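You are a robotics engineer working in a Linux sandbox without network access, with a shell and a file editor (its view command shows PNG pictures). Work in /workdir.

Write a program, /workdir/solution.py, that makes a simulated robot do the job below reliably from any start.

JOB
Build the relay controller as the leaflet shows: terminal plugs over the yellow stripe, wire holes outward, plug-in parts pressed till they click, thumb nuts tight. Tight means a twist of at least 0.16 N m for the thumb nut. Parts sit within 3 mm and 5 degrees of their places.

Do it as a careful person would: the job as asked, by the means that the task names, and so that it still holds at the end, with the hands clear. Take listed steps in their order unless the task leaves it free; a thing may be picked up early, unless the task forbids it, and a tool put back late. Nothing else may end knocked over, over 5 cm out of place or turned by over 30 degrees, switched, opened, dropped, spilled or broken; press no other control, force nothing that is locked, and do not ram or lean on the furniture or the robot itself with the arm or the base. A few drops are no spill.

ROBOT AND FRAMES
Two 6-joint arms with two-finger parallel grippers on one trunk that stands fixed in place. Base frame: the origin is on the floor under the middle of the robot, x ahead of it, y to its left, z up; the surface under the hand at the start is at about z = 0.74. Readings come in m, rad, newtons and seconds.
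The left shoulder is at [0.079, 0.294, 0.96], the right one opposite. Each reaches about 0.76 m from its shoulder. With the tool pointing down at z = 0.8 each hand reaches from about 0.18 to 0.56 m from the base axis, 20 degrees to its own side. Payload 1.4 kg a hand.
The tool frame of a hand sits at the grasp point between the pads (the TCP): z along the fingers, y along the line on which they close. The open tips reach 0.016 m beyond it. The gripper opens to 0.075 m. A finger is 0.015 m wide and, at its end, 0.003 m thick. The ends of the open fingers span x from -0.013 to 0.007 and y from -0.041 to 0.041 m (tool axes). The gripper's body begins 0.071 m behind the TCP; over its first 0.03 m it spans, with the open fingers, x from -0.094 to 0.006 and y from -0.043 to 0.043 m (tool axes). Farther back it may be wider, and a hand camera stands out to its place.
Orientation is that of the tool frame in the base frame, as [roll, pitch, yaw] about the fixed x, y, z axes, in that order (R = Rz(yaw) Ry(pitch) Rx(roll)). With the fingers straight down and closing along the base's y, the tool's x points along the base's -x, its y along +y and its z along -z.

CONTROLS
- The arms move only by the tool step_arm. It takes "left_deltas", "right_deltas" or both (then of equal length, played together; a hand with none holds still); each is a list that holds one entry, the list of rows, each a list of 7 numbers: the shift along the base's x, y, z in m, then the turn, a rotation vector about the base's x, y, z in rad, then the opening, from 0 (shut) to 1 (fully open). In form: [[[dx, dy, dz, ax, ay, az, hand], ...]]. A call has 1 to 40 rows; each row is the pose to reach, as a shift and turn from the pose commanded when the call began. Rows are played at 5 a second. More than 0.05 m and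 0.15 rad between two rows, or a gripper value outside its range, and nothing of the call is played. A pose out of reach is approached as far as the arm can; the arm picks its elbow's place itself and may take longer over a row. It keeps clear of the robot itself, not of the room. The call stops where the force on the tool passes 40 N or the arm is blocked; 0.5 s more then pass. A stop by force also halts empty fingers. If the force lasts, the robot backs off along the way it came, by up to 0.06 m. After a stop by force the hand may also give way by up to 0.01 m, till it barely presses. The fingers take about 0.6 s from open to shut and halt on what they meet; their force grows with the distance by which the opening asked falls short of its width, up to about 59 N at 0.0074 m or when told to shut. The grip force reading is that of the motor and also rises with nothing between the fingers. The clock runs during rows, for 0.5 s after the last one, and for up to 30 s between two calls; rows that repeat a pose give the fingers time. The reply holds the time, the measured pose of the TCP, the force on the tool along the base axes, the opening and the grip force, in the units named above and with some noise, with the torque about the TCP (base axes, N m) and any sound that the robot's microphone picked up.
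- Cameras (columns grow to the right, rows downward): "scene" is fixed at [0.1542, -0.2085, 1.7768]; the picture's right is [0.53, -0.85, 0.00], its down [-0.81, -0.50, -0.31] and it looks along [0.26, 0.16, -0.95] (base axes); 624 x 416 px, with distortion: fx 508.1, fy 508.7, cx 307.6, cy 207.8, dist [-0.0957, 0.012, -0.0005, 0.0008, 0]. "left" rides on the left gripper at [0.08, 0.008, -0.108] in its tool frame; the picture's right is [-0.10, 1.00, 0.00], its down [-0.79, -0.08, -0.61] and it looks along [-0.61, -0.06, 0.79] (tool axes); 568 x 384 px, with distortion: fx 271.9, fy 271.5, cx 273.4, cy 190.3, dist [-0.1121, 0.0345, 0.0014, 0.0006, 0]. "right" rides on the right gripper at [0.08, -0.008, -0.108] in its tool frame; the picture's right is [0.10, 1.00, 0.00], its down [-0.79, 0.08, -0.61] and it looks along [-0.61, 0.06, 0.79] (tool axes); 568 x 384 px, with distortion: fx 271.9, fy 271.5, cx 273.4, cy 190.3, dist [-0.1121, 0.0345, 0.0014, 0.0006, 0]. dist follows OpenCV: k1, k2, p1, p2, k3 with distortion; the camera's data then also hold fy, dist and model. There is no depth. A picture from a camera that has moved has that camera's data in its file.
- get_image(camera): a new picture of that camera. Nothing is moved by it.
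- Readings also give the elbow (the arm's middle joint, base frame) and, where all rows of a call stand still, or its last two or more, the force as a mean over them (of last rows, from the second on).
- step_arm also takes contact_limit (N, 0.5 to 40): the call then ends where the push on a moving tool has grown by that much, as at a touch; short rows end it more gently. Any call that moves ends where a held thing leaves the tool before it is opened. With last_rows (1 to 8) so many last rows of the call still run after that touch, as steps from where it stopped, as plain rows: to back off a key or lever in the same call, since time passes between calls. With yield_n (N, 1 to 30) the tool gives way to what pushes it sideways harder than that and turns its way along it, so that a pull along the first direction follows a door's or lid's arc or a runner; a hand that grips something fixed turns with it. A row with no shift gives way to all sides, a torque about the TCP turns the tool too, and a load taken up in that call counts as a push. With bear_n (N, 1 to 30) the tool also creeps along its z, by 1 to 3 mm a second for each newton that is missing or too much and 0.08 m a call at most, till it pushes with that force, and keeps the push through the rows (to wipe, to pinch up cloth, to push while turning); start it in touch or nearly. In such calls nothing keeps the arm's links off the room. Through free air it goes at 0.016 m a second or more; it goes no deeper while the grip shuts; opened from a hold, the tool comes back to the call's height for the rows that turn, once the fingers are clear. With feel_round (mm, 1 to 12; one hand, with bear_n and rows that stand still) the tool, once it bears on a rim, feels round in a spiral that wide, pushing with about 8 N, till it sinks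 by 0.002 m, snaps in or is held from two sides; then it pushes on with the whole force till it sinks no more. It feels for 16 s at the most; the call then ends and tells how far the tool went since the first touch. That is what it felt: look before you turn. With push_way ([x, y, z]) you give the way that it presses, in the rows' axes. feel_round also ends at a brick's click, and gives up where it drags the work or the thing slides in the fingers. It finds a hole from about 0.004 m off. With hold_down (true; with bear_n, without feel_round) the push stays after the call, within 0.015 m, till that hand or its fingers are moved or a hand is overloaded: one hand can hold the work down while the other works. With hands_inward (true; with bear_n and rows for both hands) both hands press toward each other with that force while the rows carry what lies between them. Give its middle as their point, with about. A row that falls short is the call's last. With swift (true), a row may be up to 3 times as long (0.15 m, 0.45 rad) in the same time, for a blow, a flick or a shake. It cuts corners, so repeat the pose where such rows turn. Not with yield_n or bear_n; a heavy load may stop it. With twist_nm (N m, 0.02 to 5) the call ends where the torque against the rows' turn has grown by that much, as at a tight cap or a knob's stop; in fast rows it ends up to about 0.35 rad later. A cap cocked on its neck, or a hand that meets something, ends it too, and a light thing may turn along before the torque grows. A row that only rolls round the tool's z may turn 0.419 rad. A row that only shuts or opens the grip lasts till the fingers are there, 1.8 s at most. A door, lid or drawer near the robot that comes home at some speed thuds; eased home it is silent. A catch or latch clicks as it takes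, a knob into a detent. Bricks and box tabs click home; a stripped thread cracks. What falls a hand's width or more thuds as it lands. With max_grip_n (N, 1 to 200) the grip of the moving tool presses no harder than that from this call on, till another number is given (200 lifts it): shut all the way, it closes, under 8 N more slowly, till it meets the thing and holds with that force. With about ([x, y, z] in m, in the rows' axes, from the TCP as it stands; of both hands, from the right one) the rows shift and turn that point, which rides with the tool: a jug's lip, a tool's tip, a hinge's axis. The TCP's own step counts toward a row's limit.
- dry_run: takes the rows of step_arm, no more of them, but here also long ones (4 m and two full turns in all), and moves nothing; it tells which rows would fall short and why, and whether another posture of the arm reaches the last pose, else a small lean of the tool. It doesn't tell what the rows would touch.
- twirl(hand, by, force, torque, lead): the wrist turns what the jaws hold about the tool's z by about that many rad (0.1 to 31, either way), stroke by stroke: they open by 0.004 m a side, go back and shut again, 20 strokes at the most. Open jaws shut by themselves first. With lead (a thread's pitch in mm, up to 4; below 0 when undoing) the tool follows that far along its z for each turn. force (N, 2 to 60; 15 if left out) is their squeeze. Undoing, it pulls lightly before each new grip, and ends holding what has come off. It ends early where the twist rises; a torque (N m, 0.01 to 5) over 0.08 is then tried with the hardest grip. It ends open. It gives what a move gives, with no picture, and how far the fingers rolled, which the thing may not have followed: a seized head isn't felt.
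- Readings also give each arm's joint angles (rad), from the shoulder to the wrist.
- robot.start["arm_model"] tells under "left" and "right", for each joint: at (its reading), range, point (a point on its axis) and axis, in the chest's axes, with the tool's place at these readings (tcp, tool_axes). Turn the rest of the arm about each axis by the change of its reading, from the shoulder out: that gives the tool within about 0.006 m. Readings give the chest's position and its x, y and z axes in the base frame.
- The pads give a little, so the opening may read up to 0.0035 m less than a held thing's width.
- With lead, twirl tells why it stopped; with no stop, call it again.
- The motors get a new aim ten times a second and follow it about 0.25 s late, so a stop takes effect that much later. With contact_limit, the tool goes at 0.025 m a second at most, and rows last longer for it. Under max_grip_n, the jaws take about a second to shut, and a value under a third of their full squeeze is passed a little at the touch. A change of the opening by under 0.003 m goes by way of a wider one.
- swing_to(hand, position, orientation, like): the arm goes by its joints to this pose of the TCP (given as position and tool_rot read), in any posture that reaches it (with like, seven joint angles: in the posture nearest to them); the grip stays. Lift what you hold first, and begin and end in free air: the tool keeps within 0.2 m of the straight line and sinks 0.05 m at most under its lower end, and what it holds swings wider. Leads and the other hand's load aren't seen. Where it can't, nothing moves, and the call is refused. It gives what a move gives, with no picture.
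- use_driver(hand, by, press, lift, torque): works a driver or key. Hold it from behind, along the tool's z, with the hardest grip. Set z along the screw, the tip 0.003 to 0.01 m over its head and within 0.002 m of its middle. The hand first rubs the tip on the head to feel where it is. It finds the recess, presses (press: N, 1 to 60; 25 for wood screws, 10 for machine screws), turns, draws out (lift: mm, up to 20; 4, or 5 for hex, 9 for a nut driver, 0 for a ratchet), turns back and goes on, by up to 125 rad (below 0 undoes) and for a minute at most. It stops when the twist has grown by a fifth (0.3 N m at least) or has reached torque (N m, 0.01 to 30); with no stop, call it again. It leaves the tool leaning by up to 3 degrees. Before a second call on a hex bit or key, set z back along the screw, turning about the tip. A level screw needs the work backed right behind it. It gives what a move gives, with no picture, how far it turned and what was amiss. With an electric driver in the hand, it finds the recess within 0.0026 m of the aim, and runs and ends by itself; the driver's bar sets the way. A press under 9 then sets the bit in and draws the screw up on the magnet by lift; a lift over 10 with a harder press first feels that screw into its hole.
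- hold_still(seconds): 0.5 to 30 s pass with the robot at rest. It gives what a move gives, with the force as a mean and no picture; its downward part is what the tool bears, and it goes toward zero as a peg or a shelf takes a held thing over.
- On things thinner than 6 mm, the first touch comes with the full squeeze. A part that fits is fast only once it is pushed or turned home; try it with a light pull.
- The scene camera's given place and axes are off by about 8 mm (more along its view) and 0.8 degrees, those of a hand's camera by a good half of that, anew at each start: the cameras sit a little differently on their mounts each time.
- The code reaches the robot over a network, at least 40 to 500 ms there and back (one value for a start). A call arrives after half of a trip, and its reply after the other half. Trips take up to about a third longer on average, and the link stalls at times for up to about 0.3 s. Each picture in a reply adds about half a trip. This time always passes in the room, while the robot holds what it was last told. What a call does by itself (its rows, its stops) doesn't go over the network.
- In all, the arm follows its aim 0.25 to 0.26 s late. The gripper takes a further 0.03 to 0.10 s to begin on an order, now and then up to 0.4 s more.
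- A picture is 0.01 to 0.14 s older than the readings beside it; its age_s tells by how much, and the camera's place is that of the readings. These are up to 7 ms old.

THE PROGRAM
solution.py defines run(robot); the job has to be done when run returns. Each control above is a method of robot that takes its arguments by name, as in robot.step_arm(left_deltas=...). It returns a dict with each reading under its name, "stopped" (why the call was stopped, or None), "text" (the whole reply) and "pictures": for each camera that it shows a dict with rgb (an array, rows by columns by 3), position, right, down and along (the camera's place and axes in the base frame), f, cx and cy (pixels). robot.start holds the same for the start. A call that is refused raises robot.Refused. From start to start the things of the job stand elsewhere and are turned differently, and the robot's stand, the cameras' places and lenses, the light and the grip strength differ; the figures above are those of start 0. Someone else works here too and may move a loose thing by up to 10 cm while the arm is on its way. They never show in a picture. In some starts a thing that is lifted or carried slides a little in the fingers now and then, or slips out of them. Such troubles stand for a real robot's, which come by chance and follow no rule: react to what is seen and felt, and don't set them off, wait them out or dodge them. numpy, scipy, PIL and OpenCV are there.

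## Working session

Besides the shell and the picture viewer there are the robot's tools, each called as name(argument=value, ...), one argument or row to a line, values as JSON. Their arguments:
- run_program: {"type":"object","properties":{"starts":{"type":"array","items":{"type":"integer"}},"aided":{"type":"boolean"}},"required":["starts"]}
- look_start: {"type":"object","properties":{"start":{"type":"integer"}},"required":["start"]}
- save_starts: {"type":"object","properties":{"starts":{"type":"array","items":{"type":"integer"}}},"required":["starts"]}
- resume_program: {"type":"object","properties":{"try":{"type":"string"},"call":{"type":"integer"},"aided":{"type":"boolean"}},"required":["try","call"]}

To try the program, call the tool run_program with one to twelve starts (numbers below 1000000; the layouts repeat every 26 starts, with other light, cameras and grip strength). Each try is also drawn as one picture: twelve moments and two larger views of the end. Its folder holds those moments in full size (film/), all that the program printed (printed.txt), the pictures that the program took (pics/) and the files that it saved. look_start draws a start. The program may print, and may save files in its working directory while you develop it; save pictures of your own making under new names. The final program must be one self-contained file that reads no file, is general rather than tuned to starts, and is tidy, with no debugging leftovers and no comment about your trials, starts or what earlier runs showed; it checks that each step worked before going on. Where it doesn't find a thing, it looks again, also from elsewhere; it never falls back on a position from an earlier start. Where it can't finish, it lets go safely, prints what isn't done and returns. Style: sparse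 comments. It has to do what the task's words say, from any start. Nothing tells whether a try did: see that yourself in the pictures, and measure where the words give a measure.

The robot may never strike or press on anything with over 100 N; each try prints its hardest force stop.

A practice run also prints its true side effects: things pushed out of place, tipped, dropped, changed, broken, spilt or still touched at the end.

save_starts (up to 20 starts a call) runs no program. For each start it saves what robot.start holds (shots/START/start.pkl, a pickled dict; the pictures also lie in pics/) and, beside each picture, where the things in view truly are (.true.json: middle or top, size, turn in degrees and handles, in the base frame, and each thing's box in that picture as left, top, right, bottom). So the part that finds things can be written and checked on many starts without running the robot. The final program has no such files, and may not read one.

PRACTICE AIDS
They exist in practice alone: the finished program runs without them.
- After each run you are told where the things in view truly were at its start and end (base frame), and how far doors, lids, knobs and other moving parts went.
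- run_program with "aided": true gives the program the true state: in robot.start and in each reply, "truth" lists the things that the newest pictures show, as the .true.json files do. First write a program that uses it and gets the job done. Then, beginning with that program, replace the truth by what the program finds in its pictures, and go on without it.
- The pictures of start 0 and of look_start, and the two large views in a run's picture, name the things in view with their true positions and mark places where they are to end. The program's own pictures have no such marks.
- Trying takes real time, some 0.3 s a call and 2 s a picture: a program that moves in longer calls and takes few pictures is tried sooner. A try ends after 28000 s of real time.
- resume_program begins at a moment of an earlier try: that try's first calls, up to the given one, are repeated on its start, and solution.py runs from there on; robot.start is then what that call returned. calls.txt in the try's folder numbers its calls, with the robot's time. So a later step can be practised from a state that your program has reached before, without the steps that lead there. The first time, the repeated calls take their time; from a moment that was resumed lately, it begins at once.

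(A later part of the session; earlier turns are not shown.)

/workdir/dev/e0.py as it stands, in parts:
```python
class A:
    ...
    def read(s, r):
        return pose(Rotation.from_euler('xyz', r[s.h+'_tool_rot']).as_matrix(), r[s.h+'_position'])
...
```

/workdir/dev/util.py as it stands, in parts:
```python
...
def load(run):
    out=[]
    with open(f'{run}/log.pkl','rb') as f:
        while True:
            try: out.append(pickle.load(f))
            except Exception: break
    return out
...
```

run_program(
  starts=[1009,1010,1011,1012,1013,1014,1015,1016,1017,1018,1019,1020],
)

```text
start 1009: the program ran to its end; ended at 1611 s after 1012 calls; force stops 0; side effects: none; picture: runs/022_start1009/film.png
truly, at the start (base frame, m): short spacer middle [0.282, -0.266, 0.746], turned -16.0 degrees; long spacer middle [0.506, -0.352, 0.767], turned 82.0 degrees; short spacer middle [0.627, -0.25, 0.746], turned 168.0 degrees; long spacer middle [0.283, -0.17, 0.759], turned -169.0 degrees; short spacer middle [0.522, -0.448, 0.754], turned 65.0 degrees; long spacer middle [0.551, -0.188, 0.767], turned 72.0 degrees; short spacer middle [0.645, -0.388, 0.746], turned -134.0 degrees; long spacer middle [0.613, -0.072, 0.759], turned -62.0 degrees; main board middle [0.359, 0.247, 0.765], turned 92.0 degrees; clear cover middle [0.382, -0.35, 0.767], turned -90.0 degrees; plug-in relay middle [0.53, -0.085, 0.763], turned -42.0 degrees; plug-in relay middle [0.525, 0.195, 0.763], turned -62.0 degrees; plug-in relay middle [0.575, 0.298, 0.755], turned -94.0 degrees; green terminal plug middle [0.528, 0.039, 0.758], turned 106.0 degrees; orange terminal plug middle [0.47, 0.255, 0.758], turned -108.0 degrees; processor module middle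 [0.599, -0.15, 0.757], turned -59.0 degrees
truly, at the end (base frame, m): short spacer middle [0.343, -0.186, 0.759], turned -65.0 degrees; long spacer middle [0.344, -0.186, 0.785], turned -61.0 degrees; short spacer middle [0.449, -0.185, 0.759], turned 37.0 degrees; long spacer middle [0.344, -0.026, 0.785], turned -159.0 degrees; long spacer middle [0.448, -0.185, 0.785], turned 59.0 degrees; long spacer middle [0.449, -0.025, 0.785], turned -63.0 degrees; main board middle [0.396, -0.105, 0.778], turned -90.0 degrees; clear cover middle [0.396, -0.105, 0.815], turned 90.0 degrees; plug-in relay middle [0.434, -0.145, 0.785], turned -90.0 degrees; plug-in relay middle [0.434, -0.065, 0.785], turned -90.0 degrees; plug-in relay middle [0.434, -0.105, 0.785], turned -90.0 degrees; green terminal plug middle [0.347, -0.077, 0.78], turned -90.0 degrees; orange terminal plug middle [0.347, -0.135, 0.78], turned -90.0 degrees; processor module middle [0.392, -0.048, 0.779], turned -90.0 degrees; thumb nut middle [0.449, -0.026, 0.815], turned 173.0 degrees; thumb nut middle [0.449, -0.186, 0.815], turned 41.0 degrees
The controller is built.

start 1010: the program ran to its end; ended at 1569 s after 1071 calls; force stops 0; side effects: none; picture: runs/022_start1010/film.png
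truly, at the start (base frame, m): short spacer middle [0.232, -0.075, 0.746], turned 121.0 degrees; long spacer middle [0.24, -0.006, 0.759], turned -83.0 degrees; short spacer middle [0.562, -0.043, 0.746], turned -90.0 degrees; long spacer middle [0.476, 0.026, 0.767], turned 172.0 degrees; short spacer middle [0.537, -0.391, 0.754], turned -6.0 degrees; long spacer middle [0.566, -0.313, 0.759], turned 9.0 degrees; short spacer middle [0.239, -0.127, 0.746], turned 93.0 degrees; long spacer middle [0.551, -0.237, 0.767], turned -54.0 degrees; main board middle [0.334, 0.364, 0.763], turned 75.0 degrees; clear cover middle [0.312, -0.344, 0.764], turned 125.0 degrees; plug-in relay middle [0.575, 0.085, 0.75], turned 81.0 degrees; plug-in relay middle [0.628, 0.337, 0.755], turned -107.0 degrees; plug-in relay middle [0.335, 0.157, 0.763], turned -120.0 degrees; green terminal plug middle [0.598, 0.266, 0.75], turned 102.0 degrees; orange terminal plug middle [0.456, -0.05, 0.758], turned -165.0 degrees; processor module middle [0.535, 0.016, 0.757], turned 26.0 degrees
truly, at the end (base frame, m): long spacer middle [0.399, -0.085, 0.785], turned 52.0 degrees; long spacer middle [0.295, -0.085, 0.785], turned -10.0 degrees; main board middle [0.347, -0.005, 0.778], turned -90.0 degrees; clear cover middle [0.346, -0.006, 0.815], turned -90.0 degrees; plug-in relay middle [0.385, -0.045, 0.785], turned -90.0 degrees; plug-in relay middle [0.385, -0.005, 0.785], turned -90.0 degrees; plug-in relay middle [0.385, 0.035, 0.785], turned 90.0 degrees; green terminal plug middle [0.298, 0.023, 0.78], turned -90.0 degrees; orange terminal plug middle [0.298, -0.035, 0.78], turned -90.0 degrees; processor module middle [0.343, 0.052, 0.779], turned -90.0 degrees; thumb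 nut middle [0.4, 0.074, 0.815], turned -117.0 degrees; thumb nut middle [0.295, 0.074, 0.815], turned 33.0 degrees; thumb nut middle [0.295, -0.086, 0.815], turned 17.0 degrees; thumb nut middle [0.4, -0.086, 0.815], turned -72.0 degrees; label feeder middle [0.32, 0.772, 0.777], turned 180.0 degrees; order label middle [0.32, 0.805, 0.816], turned 180.0 degrees
The controller is built.

start 1011: the program ran to its end; ended at 1766 s after 1013 calls; force stops 0; side effects: none; picture: runs/022_start1011/film.png
truly, at the start (base frame, m): short spacer middle [0.24, -0.01, 0.746], turned -177.0 degrees; long spacer middle [0.409, -0.462, 0.767], turned 82.0 degrees; short spacer middle [0.513, -0.286, 0.754], turned 167.0 degrees; long spacer middle [0.426, -0.494, 0.767], turned -172.0 degrees; short spacer middle [0.477, -0.46, 0.754], turned 129.0 degrees; long spacer middle [0.518, -0.127, 0.767], turned 152.0 degrees; short spacer middle [0.243, -0.266, 0.746], turned -173.0 degrees; long spacer middle [0.458, -0.374, 0.767], turned 53.0 degrees; main board middle [0.335, 0.087, 0.769], turned -179.0 degrees; clear cover middle [0.332, -0.35, 0.767], turned -90.0 degrees; plug-in relay middle [0.572, 0.189, 0.75], turned 6.0 degrees; plug-in relay middle [0.231, -0.111, 0.75], turned -31.0 degrees; plug-in relay middle [0.467, 0.134, 0.763], turned -75.0 degrees; green terminal plug middle [0.54, 0.017, 0.758], turned 63.0 degrees; orange terminal plug middle [0.463, 0.256, 0.758], turned 24.0 degrees; processor module middle [0.536, 0.258, 0.757], turned -161.0 degrees
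truly, at the end (base frame, m): long spacer middle [0.295, -0.185, 0.785], turned 66.0 degrees; short spacer middle [0.295, -0.184, 0.759], turned -55.0 degrees; long spacer middle [0.296, -0.024, 0.785], turned 74.0 degrees; short spacer middle [0.401, -0.185, 0.759], turned -7.0 degrees; long spacer middle [0.4, -0.024, 0.785], turned 179.0 degrees; long spacer middle [0.401, -0.185, 0.785], turned -97.0 degrees; main board middle [0.348, -0.105, 0.778], turned -90.0 degrees; clear cover middle [0.348, -0.105, 0.815], turned 90.0 degrees; plug-in relay middle [0.386, -0.145, 0.785], turned 90.0 degrees; plug-in relay middle [0.386, -0.105, 0.785], turned 89.0 degrees; plug-in relay middle [0.386, -0.065, 0.785], turned -90.0 degrees; green terminal plug middle [0.299, -0.077, 0.78], turned -90.0 degrees; orange terminal plug middle [0.299, -0.135, 0.78], turned -90.0 degrees; processor module middle [0.344, -0.048, 0.779], turned -90.0 degrees; thumb nut middle [0.295, -0.025, 0.815], turned 136.0 degrees; thumb nut middle [0.4, -0.185, 0.815], turned -83.0 degrees
The controller is built.

start 1012: the program ran to its end; ended at 1776 s after 975 calls; force stops 0; side effects: none; picture: runs/022_start1012/film.png
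truly, at the start (base frame, m): short spacer middle [0.456, -0.474, 0.754], turned -115.0 degrees; long spacer middle [0.569, 0.045, 0.759], turned -28.0 degrees; short spacer middle [0.511, -0.022, 0.754], turned -47.0 degrees; long spacer middle [0.585, -0.423, 0.759], turned -162.0 degrees; short spacer middle [0.515, -0.278, 0.754], turned 15.0 degrees; long spacer middle [0.478, -0.257, 0.767], turned 109.0 degrees; short spacer middle [0.522, -0.318, 0.754], turned 13.0 degrees; long spacer middle [0.576, -0.171, 0.759], turned 113.0 degrees; main board middle [0.447, 0.301, 0.76], turned -178.0 degrees; clear cover middle [0.332, -0.35, 0.767], turned -90.0 degrees; plug-in relay middle [0.573, -0.012, 0.75], turned 49.0 degrees; plug-in relay middle [0.317, 0.121, 0.763], turned 128.0 degrees; plug-in relay middle [0.46, -0.08, 0.763], turned 147.0 degrees; green terminal plug middle [0.394, 0.131, 0.758], turned -129.0 degrees; orange terminal plug middle [0.546, 0.204, 0.758], turned 171.0 degrees; processor module middle [0.524, 0.064, 0.757], turned 160.0 degrees
truly, at the end (base frame, m): short spacer middle [0.4, -0.184, 0.759], turned 113.0 degrees; long spacer middle [0.4, -0.025, 0.785], turned -41.0 degrees; long spacer middle [0.295, -0.024, 0.785], turned 48.0 degrees; short spacer middle [0.294, -0.184, 0.759], turned 139.0 degrees; long spacer middle [0.399, -0.185, 0.785], turned 140.0 degrees; short spacer middle [0.294, -0.024, 0.759], turned 78.0 degrees; long spacer middle [0.294, -0.185, 0.785], turned 165.0 degrees; main board middle [0.348, -0.104, 0.778], turned -90.0 degrees; clear cover middle [0.347, -0.105, 0.815], turned 90.0 degrees; plug-in relay middle [0.385, -0.064, 0.785], turned 90.0 degrees; plug-in relay middle [0.386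, -0.104, 0.785], turned -90.0 degrees; plug-in relay middle [0.386, -0.144, 0.785], turned -90.0 degrees; green terminal plug middle [0.298, -0.076, 0.78], turned -90.0 degrees; orange terminal plug middle [0.299, -0.134, 0.78], turned -89.0 degrees; processor module middle [0.343, -0.047, 0.779], turned -90.0 degrees; thumb nut middle [0.294, -0.025, 0.815], turned 135.0 degrees
The controller is built.

start 1013: the program ran to its end; ended at 1609 s after 1063 calls; force stops 0; side effects: none; picture: runs/022_start1013/film.png
truly, at the start (base frame, m): short spacer middle [0.585, 0.093, 0.754], turned 31.0 degrees; long spacer middle [0.445, -0.135, 0.767], turned -13.0 degrees; short spacer middle [0.584, -0.35, 0.754], turned 46.0 degrees; long spacer middle [0.671, -0.35, 0.759], turned 11.0 degrees; short spacer middle [0.575, -0.305, 0.754], turned -74.0 degrees; long spacer middle [0.624, -0.216, 0.759], turned -159.0 degrees; short spacer middle [0.532, -0.404, 0.746], turned 176.0 degrees; long spacer middle [0.525, -0.193, 0.767], turned -97.0 degrees; main board middle [0.382, 0.24, 0.769], turned -90.0 degrees; clear cover middle [0.371, -0.274, 0.767], turned -47.0 degrees; plug-in relay middle [0.692, 0.254, 0.755], turned 51.0 degrees; plug-in relay middle [0.638, 0.275, 0.755], turned -137.0 degrees; plug-in relay middle [0.556, 0.332, 0.763], turned 21.0 degrees; green terminal plug middle [0.512, 0.156, 0.758], turned 57.0 degrees; orange terminal plug middle [0.633, 0.022, 0.75], turned 77.0 degrees; processor module middle [0.596, -0.113, 0.757], turned -46.0 degrees
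truly, at the end (base frame, m): long spacer middle [0.449, 0.075, 0.785], turned 49.0 degrees; short spacer middle [0.45, -0.084, 0.759], turned -36.0 degrees; long spacer middle [0.344, 0.075, 0.785], turned -99.0 degrees; main board middle [0.397, -0.005, 0.778], turned -90.0 degrees; clear cover middle [0.396, -0.005, 0.815], turned 90.0 degrees; plug-in relay middle [0.434, -0.045, 0.785], turned 90.0 degrees; plug-in relay middle [0.435, -0.005, 0.785], turned -90.0 degrees; plug-in relay middle [0.435, 0.035, 0.785], turned -90.0 degrees; green terminal plug middle [0.348, 0.024, 0.78], turned -90.0 degrees; orange terminal plug middle [0.347, -0.034, 0.78], turned -91.0 degrees; processor module middle [0.393, 0.053, 0.779], turned -90.0 degrees; thumb nut middle [0.449, -0.085, 0.815], turned -58.0 degrees; thumb nut middle [0.345, 0.075, 0.815], turned -26.0 degrees; thumb nut middle [0.344, -0.085, 0.815], turned -53.0 degrees; thumb nut middle [0.45, 0.075, 0.815], turned 27.0 degrees; label feeder middle [0.37, 0.772, 0.777], turned 180.0 degrees
The controller is built.

start 1014: the program ran to its end; ended at 2030 s after 1104 calls; force stops 0; side effects: none; picture: runs/022_start1014/film.png
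truly, at the start (base frame, m): short spacer middle [0.463, -0.242, 0.754], turned 123.0 degrees; long spacer middle [0.238, -0.048, 0.759], turned -54.0 degrees; short spacer middle [0.499, -0.149, 0.754], turned -10.0 degrees; long spacer middle [0.442, -0.313, 0.767], turned -42.0 degrees; short spacer middle [0.539, -0.111, 0.754], turned 79.0 degrees; long spacer middle [0.243, -0.197, 0.759], turned -44.0 degrees; short spacer middle [0.565, -0.161, 0.746], turned -2.0 degrees; long spacer middle [0.608, -0.338, 0.759], turned -75.0 degrees; main board middle [0.381, 0.374, 0.761], turned 174.0 degrees; clear cover middle [0.332, -0.25, 0.767], turned -90.0 degrees; plug-in relay middle [0.677, 0.229, 0.755], turned 83.0 degrees; plug-in relay middle [0.457, 0.206, 0.763], turned -5.0 degrees; plug-in relay middle [0.574, 0.088, 0.75], turned 0.0 degrees; green terminal plug middle [0.484, 0.078, 0.758], turned -27.0 degrees; orange terminal plug middle [0.533, -0.058, 0.758], turned -33.0 degrees; processor module middle [0.624, 0.273, 0.749], turned -14.0 degrees
truly, at the end (base frame, m): short spacer middle [0.293, -0.085, 0.759], turned -68.0 degrees; long spacer middle [0.294, -0.085, 0.785], turned -152.0 degrees; long spacer middle [0.399, -0.086, 0.785], turned -68.0 degrees; long spacer middle [0.4, 0.075, 0.785], turned -21.0 degrees; main board middle [0.347, -0.006, 0.778], turned -90.0 degrees; clear cover middle [0.346, -0.006, 0.815], turned -90.0 degrees; plug-in relay middle [0.385, -0.046, 0.785], turned 90.0 degrees; plug-in relay middle [0.385, 0.034, 0.785], turned 89.0 degrees; plug-in relay middle [0.385, -0.006, 0.785], turned -90.0 degrees; green terminal plug middle [0.298, 0.023, 0.78], turned -90.0 degrees; orange terminal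 plug middle [0.298, -0.035, 0.78], turned -91.0 degrees; processor module middle [0.343, 0.051, 0.779], turned -90.0 degrees; thumb nut middle [0.399, -0.085, 0.815], turned -89.0 degrees; thumb nut middle [0.399, 0.075, 0.815], turned 106.0 degrees; thumb nut middle [0.294, 0.075, 0.815], turned -28.0 degrees; thumb nut middle [0.294, -0.085, 0.815], turned -45.0 degrees
The controller is built.

start 1015: the program ran to its end; ended at 1641 s after 1048 calls; force stops 0; side effects: none; picture: runs/022_start1015/film.png
truly, at the start (base frame, m): short spacer middle [0.282, -0.05, 0.746], turned 100.0 degrees; long spacer middle [0.511, 0.107, 0.767], turned -16.0 degrees; short spacer middle [0.576, -0.108, 0.754], turned -71.0 degrees; long spacer middle [0.545, -0.036, 0.767], turned 160.0 degrees; short spacer middle [0.473, -0.355, 0.754], turned 47.0 degrees; long spacer middle [0.528, -0.199, 0.767], turned 115.0 degrees; short spacer middle [0.497, 0.0, 0.754], turned -103.0 degrees; long spacer middle [0.558, -0.402, 0.759], turned -131.0 degrees; main board middle [0.378, 0.345, 0.765], turned -90.0 degrees; clear cover middle [0.382, -0.25, 0.767], turned -90.0 degrees; plug-in relay middle [0.507, 0.202, 0.763], turned -5.0 degrees; plug-in relay middle [0.398, 0.143, 0.763], turned -94.0 degrees; plug-in relay middle [0.509, 0.266, 0.763], turned 169.0 degrees; green terminal plug middle [0.494, 0.399, 0.747], turned -167.0 degrees; orange terminal plug middle [0.621, 0.174, 0.747], turned -59.0 degrees; processor module middle [0.583, 0.366, 0.757], turned -50.0 degrees
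truly, at the end (base frame, m): long spacer middle [0.345, 0.076, 0.785], turned 156.0 degrees; short spacer middle [0.45, -0.084, 0.759], turned 83.0 degrees; long spacer middle [0.45, 0.075, 0.785], turned 172.0 degrees; main board middle [0.396, -0.004, 0.778], turned -90.0 degrees; clear cover middle [0.397, -0.005, 0.815], turned -90.0 degrees; plug-in relay middle [0.434, 0.036, 0.785], turned -90.0 degrees; plug-in relay middle [0.434, -0.004, 0.785], turned 90.0 degrees; green terminal plug middle [0.347, 0.024, 0.78], turned -90.0 degrees; orange terminal plug middle [0.347, -0.034, 0.78], turned -90.0 degrees; processor module middle [0.393, 0.053, 0.779], turned -90.0 degrees; thumb nut middle [0.45, 0.075, 0.815], turned 10.0 degrees; thumb nut middle [0.345, 0.075, 0.815], turned -177.0 degrees
The controller is built.

start 1016: the program ran to its end; ended at 1700 s after 1026 calls; force stops 0; side effects: none; picture: runs/022_start1016/film.png
truly, at the start (base frame, m): short spacer middle [0.479, -0.028, 0.754], turned 28.0 degrees; long spacer middle [0.523, 0.043, 0.767], turned 141.0 degrees; short spacer middle [0.447, 0.115, 0.754], turned 77.0 degrees; long spacer middle [0.49, -0.233, 0.767], turned -28.0 degrees; short spacer middle [0.532, 0.077, 0.754], turned -70.0 degrees; long spacer middle [0.415, -0.113, 0.767], turned -19.0 degrees; short spacer middle [0.603, -0.266, 0.746], turned 129.0 degrees; long spacer middle [0.474, -0.092, 0.767], turned 179.0 degrees; main board middle [0.341, 0.416, 0.763], turned 122.0 degrees; clear cover middle [0.353, -0.294, 0.764], turned 53.0 degrees; plug-in relay middle [0.454, 0.165, 0.763], turned -26.0 degrees; plug-in relay middle [0.576, -0.039, 0.755], turned -14.0 degrees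; plug-in relay middle [0.225, 0.232, 0.755], turned 149.0 degrees; green terminal plug middle [0.489, 0.366, 0.758], turned 57.0 degrees; orange terminal plug middle [0.53, -0.008, 0.758], turned 75.0 degrees; processor module middle [0.541, 0.212, 0.757], turned -109.0 degrees
truly, at the end (base frame, m): long spacer middle [0.399, 0.125, 0.785], turned 178.0 degrees; long spacer middle [0.399, -0.034, 0.785], turned 167.0 degrees; long spacer middle [0.294, -0.034, 0.785], turned -5.0 degrees; long spacer middle [0.294, 0.125, 0.785], turned 17.0 degrees; main board middle [0.347, 0.046, 0.778], turned -90.0 degrees; clear cover middle [0.347, 0.046, 0.815], turned 90.0 degrees; plug-in relay middle [0.385, 0.086, 0.785], turned -90.0 degrees; plug-in relay middle [0.385, 0.006, 0.785], turned -90.0 degrees; plug-in relay middle [0.385, 0.046, 0.785], turned 90.0 degrees; green terminal plug middle [0.298, 0.074, 0.78], turned -90.0 degrees; orange terminal plug middle [0.298, 0.016, 0.78], turned -90.0 degrees; processor module middle [0.343, 0.103, 0.779], turned -90.0 degrees; thumb nut middle [0.399, 0.125, 0.815], turned 171.0 degrees; thumb nut middle [0.294, -0.034, 0.815], turned 173.0 degrees; thumb nut middle [0.399, -0.035, 0.815], turned 127.0 degrees; thumb nut middle [0.294, 0.126, 0.815], turned 128.0 degrees
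The controller is built.

start 1017: the program ran to its end; ended at 1578 s after 1044 calls; force stops 0; side effects: none; picture: runs/022_start1017/film.png
truly, at the start (base frame, m): short spacer middle [0.499, 0.096, 0.754], turned -52.0 degrees; long spacer middle [0.515, -0.157, 0.767], turned 105.0 degrees; short spacer middle [0.552, -0.383, 0.754], turned -40.0 degrees; long spacer middle [0.35, -0.164, 0.767], turned -77.0 degrees; short spacer middle [0.562, -0.137, 0.754], turned -109.0 degrees; long spacer middle [0.689, -0.298, 0.759], turned 14.0 degrees; short spacer middle [0.288, -0.167, 0.746], turned -7.0 degrees; long spacer middle [0.61, -0.41, 0.759], turned -108.0 degrees; main board middle [0.382, 0.24, 0.769], turned -90.0 degrees; clear cover middle [0.389, -0.294, 0.767], turned 72.0 degrees; plug-in relay middle [0.563, 0.319, 0.763], turned 26.0 degrees; plug-in relay middle [0.48, 0.29, 0.763], turned -90.0 degrees; plug-in relay middle [0.62, -0.107, 0.758], turned -109.0 degrees; green terminal plug middle [0.659, 0.335, 0.75], turned -14.0 degrees; orange terminal plug middle [0.515, 0.41, 0.752], turned 82.0 degrees; processor module middle [0.492, 0.148, 0.757], turned 71.0 degrees
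truly, at the end (base frame, m): long spacer middle [0.449, -0.085, 0.785], turned -68.0 degrees; short spacer middle [0.344, -0.084, 0.759], turned 179.0 degrees; long spacer middle [0.345, -0.084, 0.785], turned 157.0 degrees; short spacer middle [0.449, -0.084, 0.759], turned 58.0 degrees; long spacer middle [0.449, 0.075, 0.785], turned 67.0 degrees; long spacer middle [0.345, 0.076, 0.785], turned 101.0 degrees; main board middle [0.397, -0.004, 0.778], turned -90.0 degrees; clear cover middle [0.397, -0.005, 0.815], turned 90.0 degrees; plug-in relay middle [0.435, -0.004, 0.785], turned 91.0 degrees; plug-in relay middle [0.435, 0.036, 0.785], turned -90.0 degrees; plug-in relay middle [0.435, -0.044, 0.785], turned -90.0 degrees; green terminal plug middle [0.348, 0.023, 0.78], turned -90.0 degrees; orange terminal plug middle [0.348, -0.035, 0.78], turned -90.0 degrees; processor module middle [0.393, 0.053, 0.779], turned -90.0 degrees; thumb nut middle [0.344, -0.085, 0.815], turned 151.0 degrees; thumb nut middle [0.45, 0.075, 0.815], turned 12.0 degrees
The controller is built.

start 1018: the program ran to its end; ended at 1484 s after 1036 calls; force stops 0; side effects: none; picture: runs/022_start1018/film.png
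truly, at the start (base frame, m): short spacer middle [0.54, -0.242, 0.754], turned -160.0 degrees; long spacer middle [0.535, -0.119, 0.767], turned 148.0 degrees; short spacer middle [0.561, -0.339, 0.754], turned 26.0 degrees; long spacer middle [0.496, -0.378, 0.767], turned 30.0 degrees; short spacer middle [0.673, -0.316, 0.746], turned 163.0 degrees; long spacer middle [0.621, -0.099, 0.746], turned 90.0 degrees; short spacer middle [0.568, -0.092, 0.754], turned -154.0 degrees; long spacer middle [0.573, -0.232, 0.767], turned 28.0 degrees; main board middle [0.363, 0.227, 0.769], turned 127.0 degrees; clear cover middle [0.351, -0.237, 0.767], turned -113.0 degrees; plug-in relay middle [0.532, 0.159, 0.763], turned -42.0 degrees; plug-in relay middle [0.587, 0.173, 0.763], turned 59.0 degrees; plug-in relay middle [0.53, 0.381, 0.763], turned 66.0 degrees; green terminal plug middle [0.543, 0.318, 0.758], turned -165.0 degrees; orange terminal plug middle [0.39, 0.367, 0.758], turned -73.0 degrees; processor module middle [0.523, -0.067, 0.757], turned 118.0 degrees
truly, at the end (base frame, m): long spacer middle [0.449, -0.084, 0.785], turned 163.0 degrees; long spacer middle [0.449, 0.075, 0.785], turned 174.0 degrees; long spacer middle [0.344, 0.075, 0.785], turned 82.0 degrees; main board middle [0.396, -0.005, 0.778], turned -90.0 degrees; clear cover middle [0.396, -0.005, 0.815], turned -90.0 degrees; plug-in relay middle [0.434, -0.005, 0.785], turned -90.0 degrees; plug-in relay middle [0.435, -0.045, 0.785], turned 90.0 degrees; plug-in relay middle [0.434, 0.035, 0.785], turned -90.0 degrees; green terminal plug middle [0.347, 0.023, 0.78], turned -91.0 degrees; processor module middle [0.392, 0.052, 0.779], turned -90.0 degrees; thumb nut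 middle [0.344, 0.076, 0.815], turned -69.0 degrees; thumb nut middle [0.449, -0.084, 0.815], turned 6.0 degrees; thumb nut middle [0.449, 0.076, 0.815], turned 138.0 degrees; label feeder middle [0.37, 0.772, 0.777], turned -180.0 degrees; order label middle [0.37, 0.805, 0.816], turned -180.0 degrees
The controller is built.

start 1019: the program ran to its end; ended at 1804 s after 1003 calls; force stops 0; side effects: none; picture: runs/022_start1019/film.png
truly, at the start (base frame, m): short spacer middle [0.283, -0.225, 0.746], turned -174.0 degrees; long spacer middle [0.584, 0.03, 0.767], turned -7.0 degrees; short spacer middle [0.663, -0.373, 0.746], turned 50.0 degrees; long spacer middle [0.612, 0.139, 0.759], turned 79.0 degrees; short spacer middle [0.495, -0.095, 0.754], turned -77.0 degrees; long spacer middle [0.614, -0.373, 0.759], turned 175.0 degrees; short spacer middle [0.54, -0.056, 0.754], turned 106.0 degrees; long spacer middle [0.556, -0.091, 0.767], turned -92.0 degrees; main board middle [0.386, 0.267, 0.767], turned 84.0 degrees; clear cover middle [0.334, -0.366, 0.766], turned -95.0 degrees; plug-in relay middle [0.572, 0.113, 0.763], turned -166.0 degrees; plug-in relay middle [0.524, 0.27, 0.763], turned 115.0 degrees; plug-in relay middle [0.67, 0.265, 0.755], turned -149.0 degrees; green terminal plug middle [0.629, -0.019, 0.747], turned -70.0 degrees; orange terminal plug middle [0.495, -0.13, 0.758], turned -74.0 degrees; processor module middle [0.473, 0.097, 0.757], turned -76.0 degrees
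truly, at the end (base frame, m): short spacer middle [0.344, -0.135, 0.759], turned 156.0 degrees; long spacer middle [0.449, 0.024, 0.785], turned -7.0 degrees; long spacer middle [0.344, 0.024, 0.785], turned 16.0 degrees; short spacer middle [0.45, -0.136, 0.759], turned -85.0 degrees; long spacer middle [0.449, -0.135, 0.785], turned -9.0 degrees; long spacer middle [0.345, -0.135, 0.785], turned 60.0 degrees; main board middle [0.396, -0.056, 0.778], turned -90.0 degrees; clear cover middle [0.397, -0.056, 0.815], turned 90.0 degrees; plug-in relay middle [0.434, -0.056, 0.785], turned 90.0 degrees; plug-in relay middle [0.434, -0.016, 0.785], turned 90.0 degrees; plug-in relay middle [0.434, -0.096, 0.785], turned 91.0 degrees; green terminal plug middle [0.347, -0.028, 0.78], turned -90.0 degrees; orange terminal plug middle [0.347, -0.086, 0.78], turned -90.0 degrees; processor module middle [0.392, 0.001, 0.779], turned -89.0 degrees; thumb nut middle [0.344, 0.025, 0.815], turned 11.0 degrees; thumb nut middle [0.344, -0.135, 0.815], turned -167.0 degrees
The controller is built.

start 1020: the program ran to its end; ended at 1444 s after 976 calls; force stops 0; side effects: none; picture: runs/022_start1020/film.png
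truly, at the start (base frame, m): short spacer middle [0.452, -0.286, 0.754], turned 40.0 degrees; long spacer middle [0.57, 0.224, 0.759], turned 20.0 degrees; short spacer middle [0.239, -0.165, 0.746], turned 90.0 degrees; long spacer middle [0.486, 0.0, 0.767], turned -112.0 degrees; short spacer middle [0.531, 0.01, 0.754], turned -47.0 degrees; long spacer middle [0.515, -0.305, 0.767], turned -147.0 degrees; short spacer middle [0.381, -0.323, 0.754], turned 104.0 degrees; long spacer middle [0.547, -0.094, 0.767], turned -151.0 degrees; main board middle [0.326, 0.387, 0.766], turned 4.0 degrees; clear cover middle [0.332, -0.2, 0.767], turned -90.0 degrees; plug-in relay middle [0.255, 0.243, 0.763], turned 147.0 degrees; plug-in relay middle [0.586, 0.328, 0.755], turned -112.0 degrees; plug-in relay middle [0.349, 0.223, 0.763], turned -83.0 degrees; green terminal plug middle [0.523, 0.28, 0.758], turned -64.0 degrees; orange terminal plug middle [0.571, 0.058, 0.747], turned -118.0 degrees; processor module middle [0.466, 0.439, 0.756], turned -131.0 degrees
truly, at the end (base frame, m): long spacer middle [0.295, 0.125, 0.785], turned 170.0 degrees; long spacer middle [0.295, -0.034, 0.785], turned 164.0 degrees; short spacer middle [0.294, -0.035, 0.759], turned -121.0 degrees; long spacer middle [0.4, 0.125, 0.785], turned -128.0 degrees; main board middle [0.346, 0.044, 0.778], turned -90.0 degrees; clear cover middle [0.346, 0.044, 0.815], turned -90.0 degrees; plug-in relay middle [0.384, 0.084, 0.785], turned 90.0 degrees; plug-in relay middle [0.384, 0.044, 0.785], turned -90.0 degrees; green terminal plug middle [0.297, 0.072, 0.78], turned -90.0 degrees; processor module middle [0.342, 0.101, 0.779], turned -90.0 degrees; thumb nut middle [0.294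, 0.125, 0.815], turned -87.0 degrees; thumb nut middle [0.399, 0.125, 0.815], turned -168.0 degrees; thumb nut middle [0.294, -0.035, 0.815], turned -52.0 degrees; label feeder middle [0.32, 0.822, 0.777], turned 180.0 degrees; order label middle [0.32, 0.855, 0.816], turned 180.0 degrees
The controller is built.
```

```bash
cd /workdir; ls runs/022_start1020 runs/022_start1020/film; head -5 runs/022_start1020/calls.txt | cut -c1-300; tail -5 runs/022_start1020/calls.txt | cut -c1-300; ls runs/022_start1020/pics | sort -n | tail -4; python3 -c "
import cv2,glob
for f in sorted(glob.glob('runs/022_start1020/film/*.png')): print(f,cv2.imread(f).shape)"
```

```text
runs/022_start1020:
calls.txt
film
film.png
pics
printed.txt
solution.py

runs/022_start1020/film:
00_0s.png
01_47s.png
02_89s.png
03_150s.png
04_238s.png
05_329s.png
06_509s.png
07_667s.png
08_822s.png
09_1016s.png
10_1190s.png
11_1444s.png
1 0.6 s dry_run
2 2.9 s step_arm
3 3.1 s dry_run
4 6.1 s step_arm
5 7.3 s swing_to
972 1438.1 s step_arm
973 1439.2 s hold_still
974 1440.2 s step_arm
975 1440.3 s dry_run
976 1443.7 s step_arm
1012_left.json
1012_left.png
1030_left.json
1030_left.png
runs/022_start1020/film/00_0s.png (400, 640, 3)
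runs/022_start1020/film/01_47s.png (400, 640, 3)
runs/022_start1020/film/02_89s.png (400, 640, 3)
runs/022_start1020/film/03_150s.png (400, 640, 3)
runs/022_start1020/film/04_238s.png (400, 640, 3)
runs/022_start1020/film/05_329s.png (400, 640, 3)
runs/022_start1020/film/06_509s.png (400, 640, 3)
runs/022_start1020/film/07_667s.png (400, 640, 3)
runs/022_start1020/film/08_822s.png (400, 640, 3)
runs/022_start1020/film/09_1016s.png (400, 640, 3)
runs/022_start1020/film/10_1190s.png (400, 640, 3)
runs/022_start1020/film/11_1444s.png (400, 640, 3)
```

```bash
cd /workdir; cat runs/022_start1020/pics/1030_left.json | head -c 900; echo; cat > t54.py <<'EOF'
import cv2,glob,sys,json,numpy as np
SITE={0: (0.347, -0.005), 1: (0.397, -0.005), 2: (0.347, 0.045), 3: (0.397, -0.005), 4: (0.397, -0.005), 5: (0.397, -0.055), 6: (0.347, 0.045), 7: (0.347, -0.155), 8: (0.397, -0.005), 9: (0.347, -0.055), 10: (0.397, -0.055), 11: (0.347, 0.045), 12: (0.397, -0.105), 13: (0.347, -0.055), 14: (0.347, 0.045), 15: (0.347, -0.155), 16: (0.447, -0.055), 17: (0.347, -0.105), 18: (0.397, -0.055), 19: (0.397, -0.005), 20: (0.397, -0.055), 21: (0.397, -0.105), 22: (0.347, -0.005), 23: (0.347, -0.105), 24: (0.347, -0.105), 25: (0.397, -0.005)}
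tiles=[]
for d in sorted(glob.glob('runs/'+sys.argv[1])):
    im=cv2.imread(sorted(glob.glob(d+'/film/11_*'))[0]); h=cv2.cvtColor(im,cv2.COLOR_BGR2HSV)
    red=((h[...,0]<6)|(h[...,0]>173))&(h[...,1]>130)&(h[...,2]>80); red[:150]=0; red[:,:270]=0; red[:,560:]=0
    v,u=np.nonzero(red); cu,cv=(int(np.mean([u.min(),u.max()])),int(np.mean([v.min(),v.max()]))+12) if len(u) else (400,250)
    t=cv2.resize(cv2.getRectSubPix(im,(160,130),(cu,cv)),None,fx=2.6,fy=2.6,interpolation=cv2.INTER_CUBIC)
    cv2.putText(t,d[-4:],(5,22),0,.8,(0,255,255),2); tiles.append(t)
while len(tiles)%4: tiles.append(0*tiles[0])
cv2.imwrite('v/a.png',np.vstack([np.hstack(tiles[i:i+4]) for i in range(0,len(tiles),4)]))
EOF
python3 t54.py '022*'
```

```text
{"position": [0.395, 0.0462, 0.9414], "right": [-0.994, 0.0984, 0.0477], "down": [0.1074, 0.7945, 0.5979], "along": [0.0209, 0.5993, -0.8002], "f": 271.9, "cx": 273.4, "cy": 190.3, "fy": 271.5, "dist": [-0.1121, 0.0345, 0.0014, 0.0006, 0], "model": "radial", "age_s": 0.019}
```

View /workdir/v/a.png

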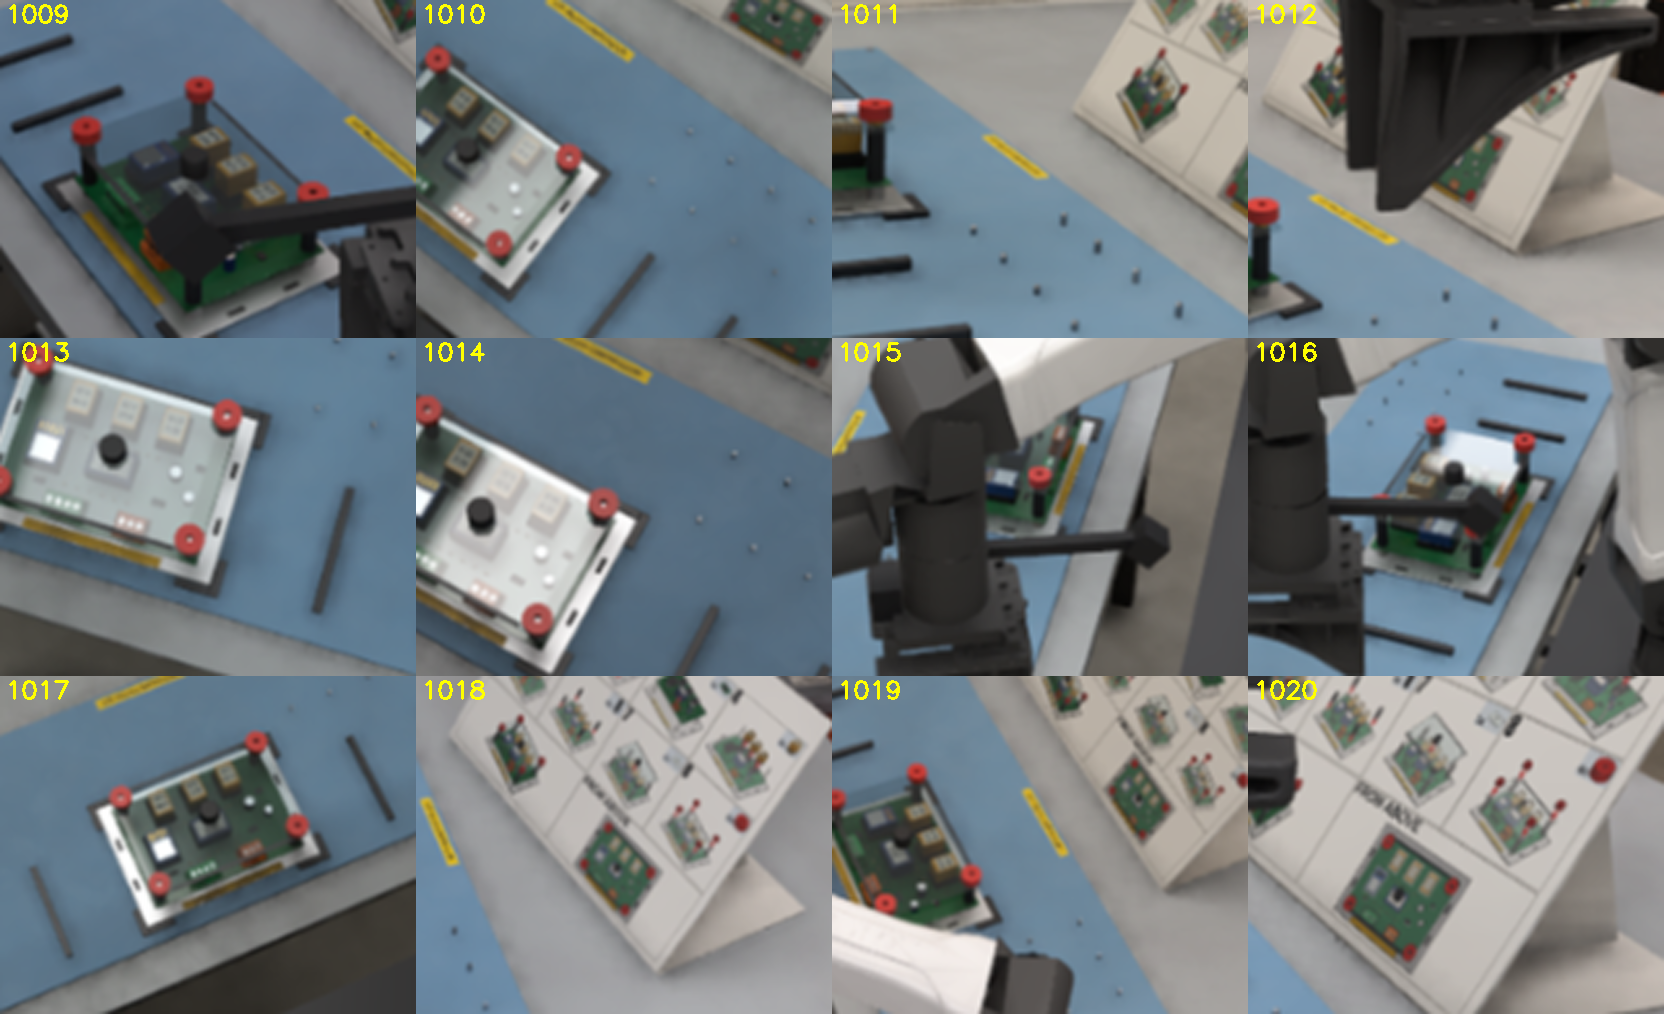

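```bash
cd /workdir; cat > t55.py <<'EOF'
import cv2,glob,sys,json,numpy as np,os
exec(open('t54.py').read().split('\n')[1])
def proj(j,P):
    R=np.array([j['right'],j['down'],j['along']]); l=(P-j['position'])@R.T
    xy=l[:,:2]/np.maximum(l[:,2:],1e-3); r2=np.minimum((xy**2).sum(1,keepdims=True),4)
    return xy*(1+r2*(j['dist'][0]+r2*j['dist'][1]))*j['f']+[j['cx'],j['cy']]
rows=[]
for d in sorted(glob.glob('runs/'+sys.argv[1]))[int(sys.argv[2]):int(sys.argv[3])]:
    s=int(d.split('start')[1]); x,y=SITE[s%26]
    P=np.array([[x+a*.0525,y+b*.08,.815] for a in(1,-1) for b in (1,-1)])
    fs=sorted(glob.glob(d+'/pics/*.json'),key=lambda f:int(os.path.basename(f).split('_')[0]))
    fs=[f for f in fs if 'true' not in f]
    def score(f):
        uv=proj(json.load(open(f)),P); return np.minimum(np.minimum(uv,[568,270]-uv).min(1),25).clip(-60).sum()
    tiles=[cv2.resize(cv2.imread(sorted(glob.glob(d+'/film/11_*'))[0]),(614,384))]
    for f in (max(fs[-45:-12],key=score),max(fs[-3:],key=score)):
        im=cv2.imread(f[:-4]+'png'); im=np.uint8(255*(im/255)**.75); cv2.putText(im,os.path.basename(f)[:-5],(5,20),0,.6,(0,255,255),2); tiles.append(im)
    cv2.putText(tiles[0],str(s),(5,22),0,.8,(0,255,255),2); rows.append(np.hstack(tiles))
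cv2.imwrite(sys.argv[4],np.vstack(rows))
EOF
python3 t55.py '022*' 0 4 v/a.png; python3 t55.py '022*' 4 8 v/b.png; python3 t55.py '022*' 8 12 v/c.png; for d in runs/022*; do echo $d hold_still $(grep -c hold_still $d/calls.txt) swing $(grep -c swing_to $d/calls.txt); done
```

```text
runs/022_start1009 hold_still 6 swing 10
runs/022_start1010 hold_still 5 swing 17
runs/022_start1011 hold_still 5 swing 11
runs/022_start1012 hold_still 4 swing 12
runs/022_start1013 hold_still 5 swing 13
runs/022_start1014 hold_still 5 swing 12
runs/022_start1015 hold_still 5 swing 11
runs/022_start1016 hold_still 5 swing 15
runs/022_start1017 hold_still 4 swing 14
runs/022_start1018 hold_still 5 swing 9
runs/022_start1019 hold_still 5 swing 11
runs/022_start1020 hold_still 5 swing 10
```

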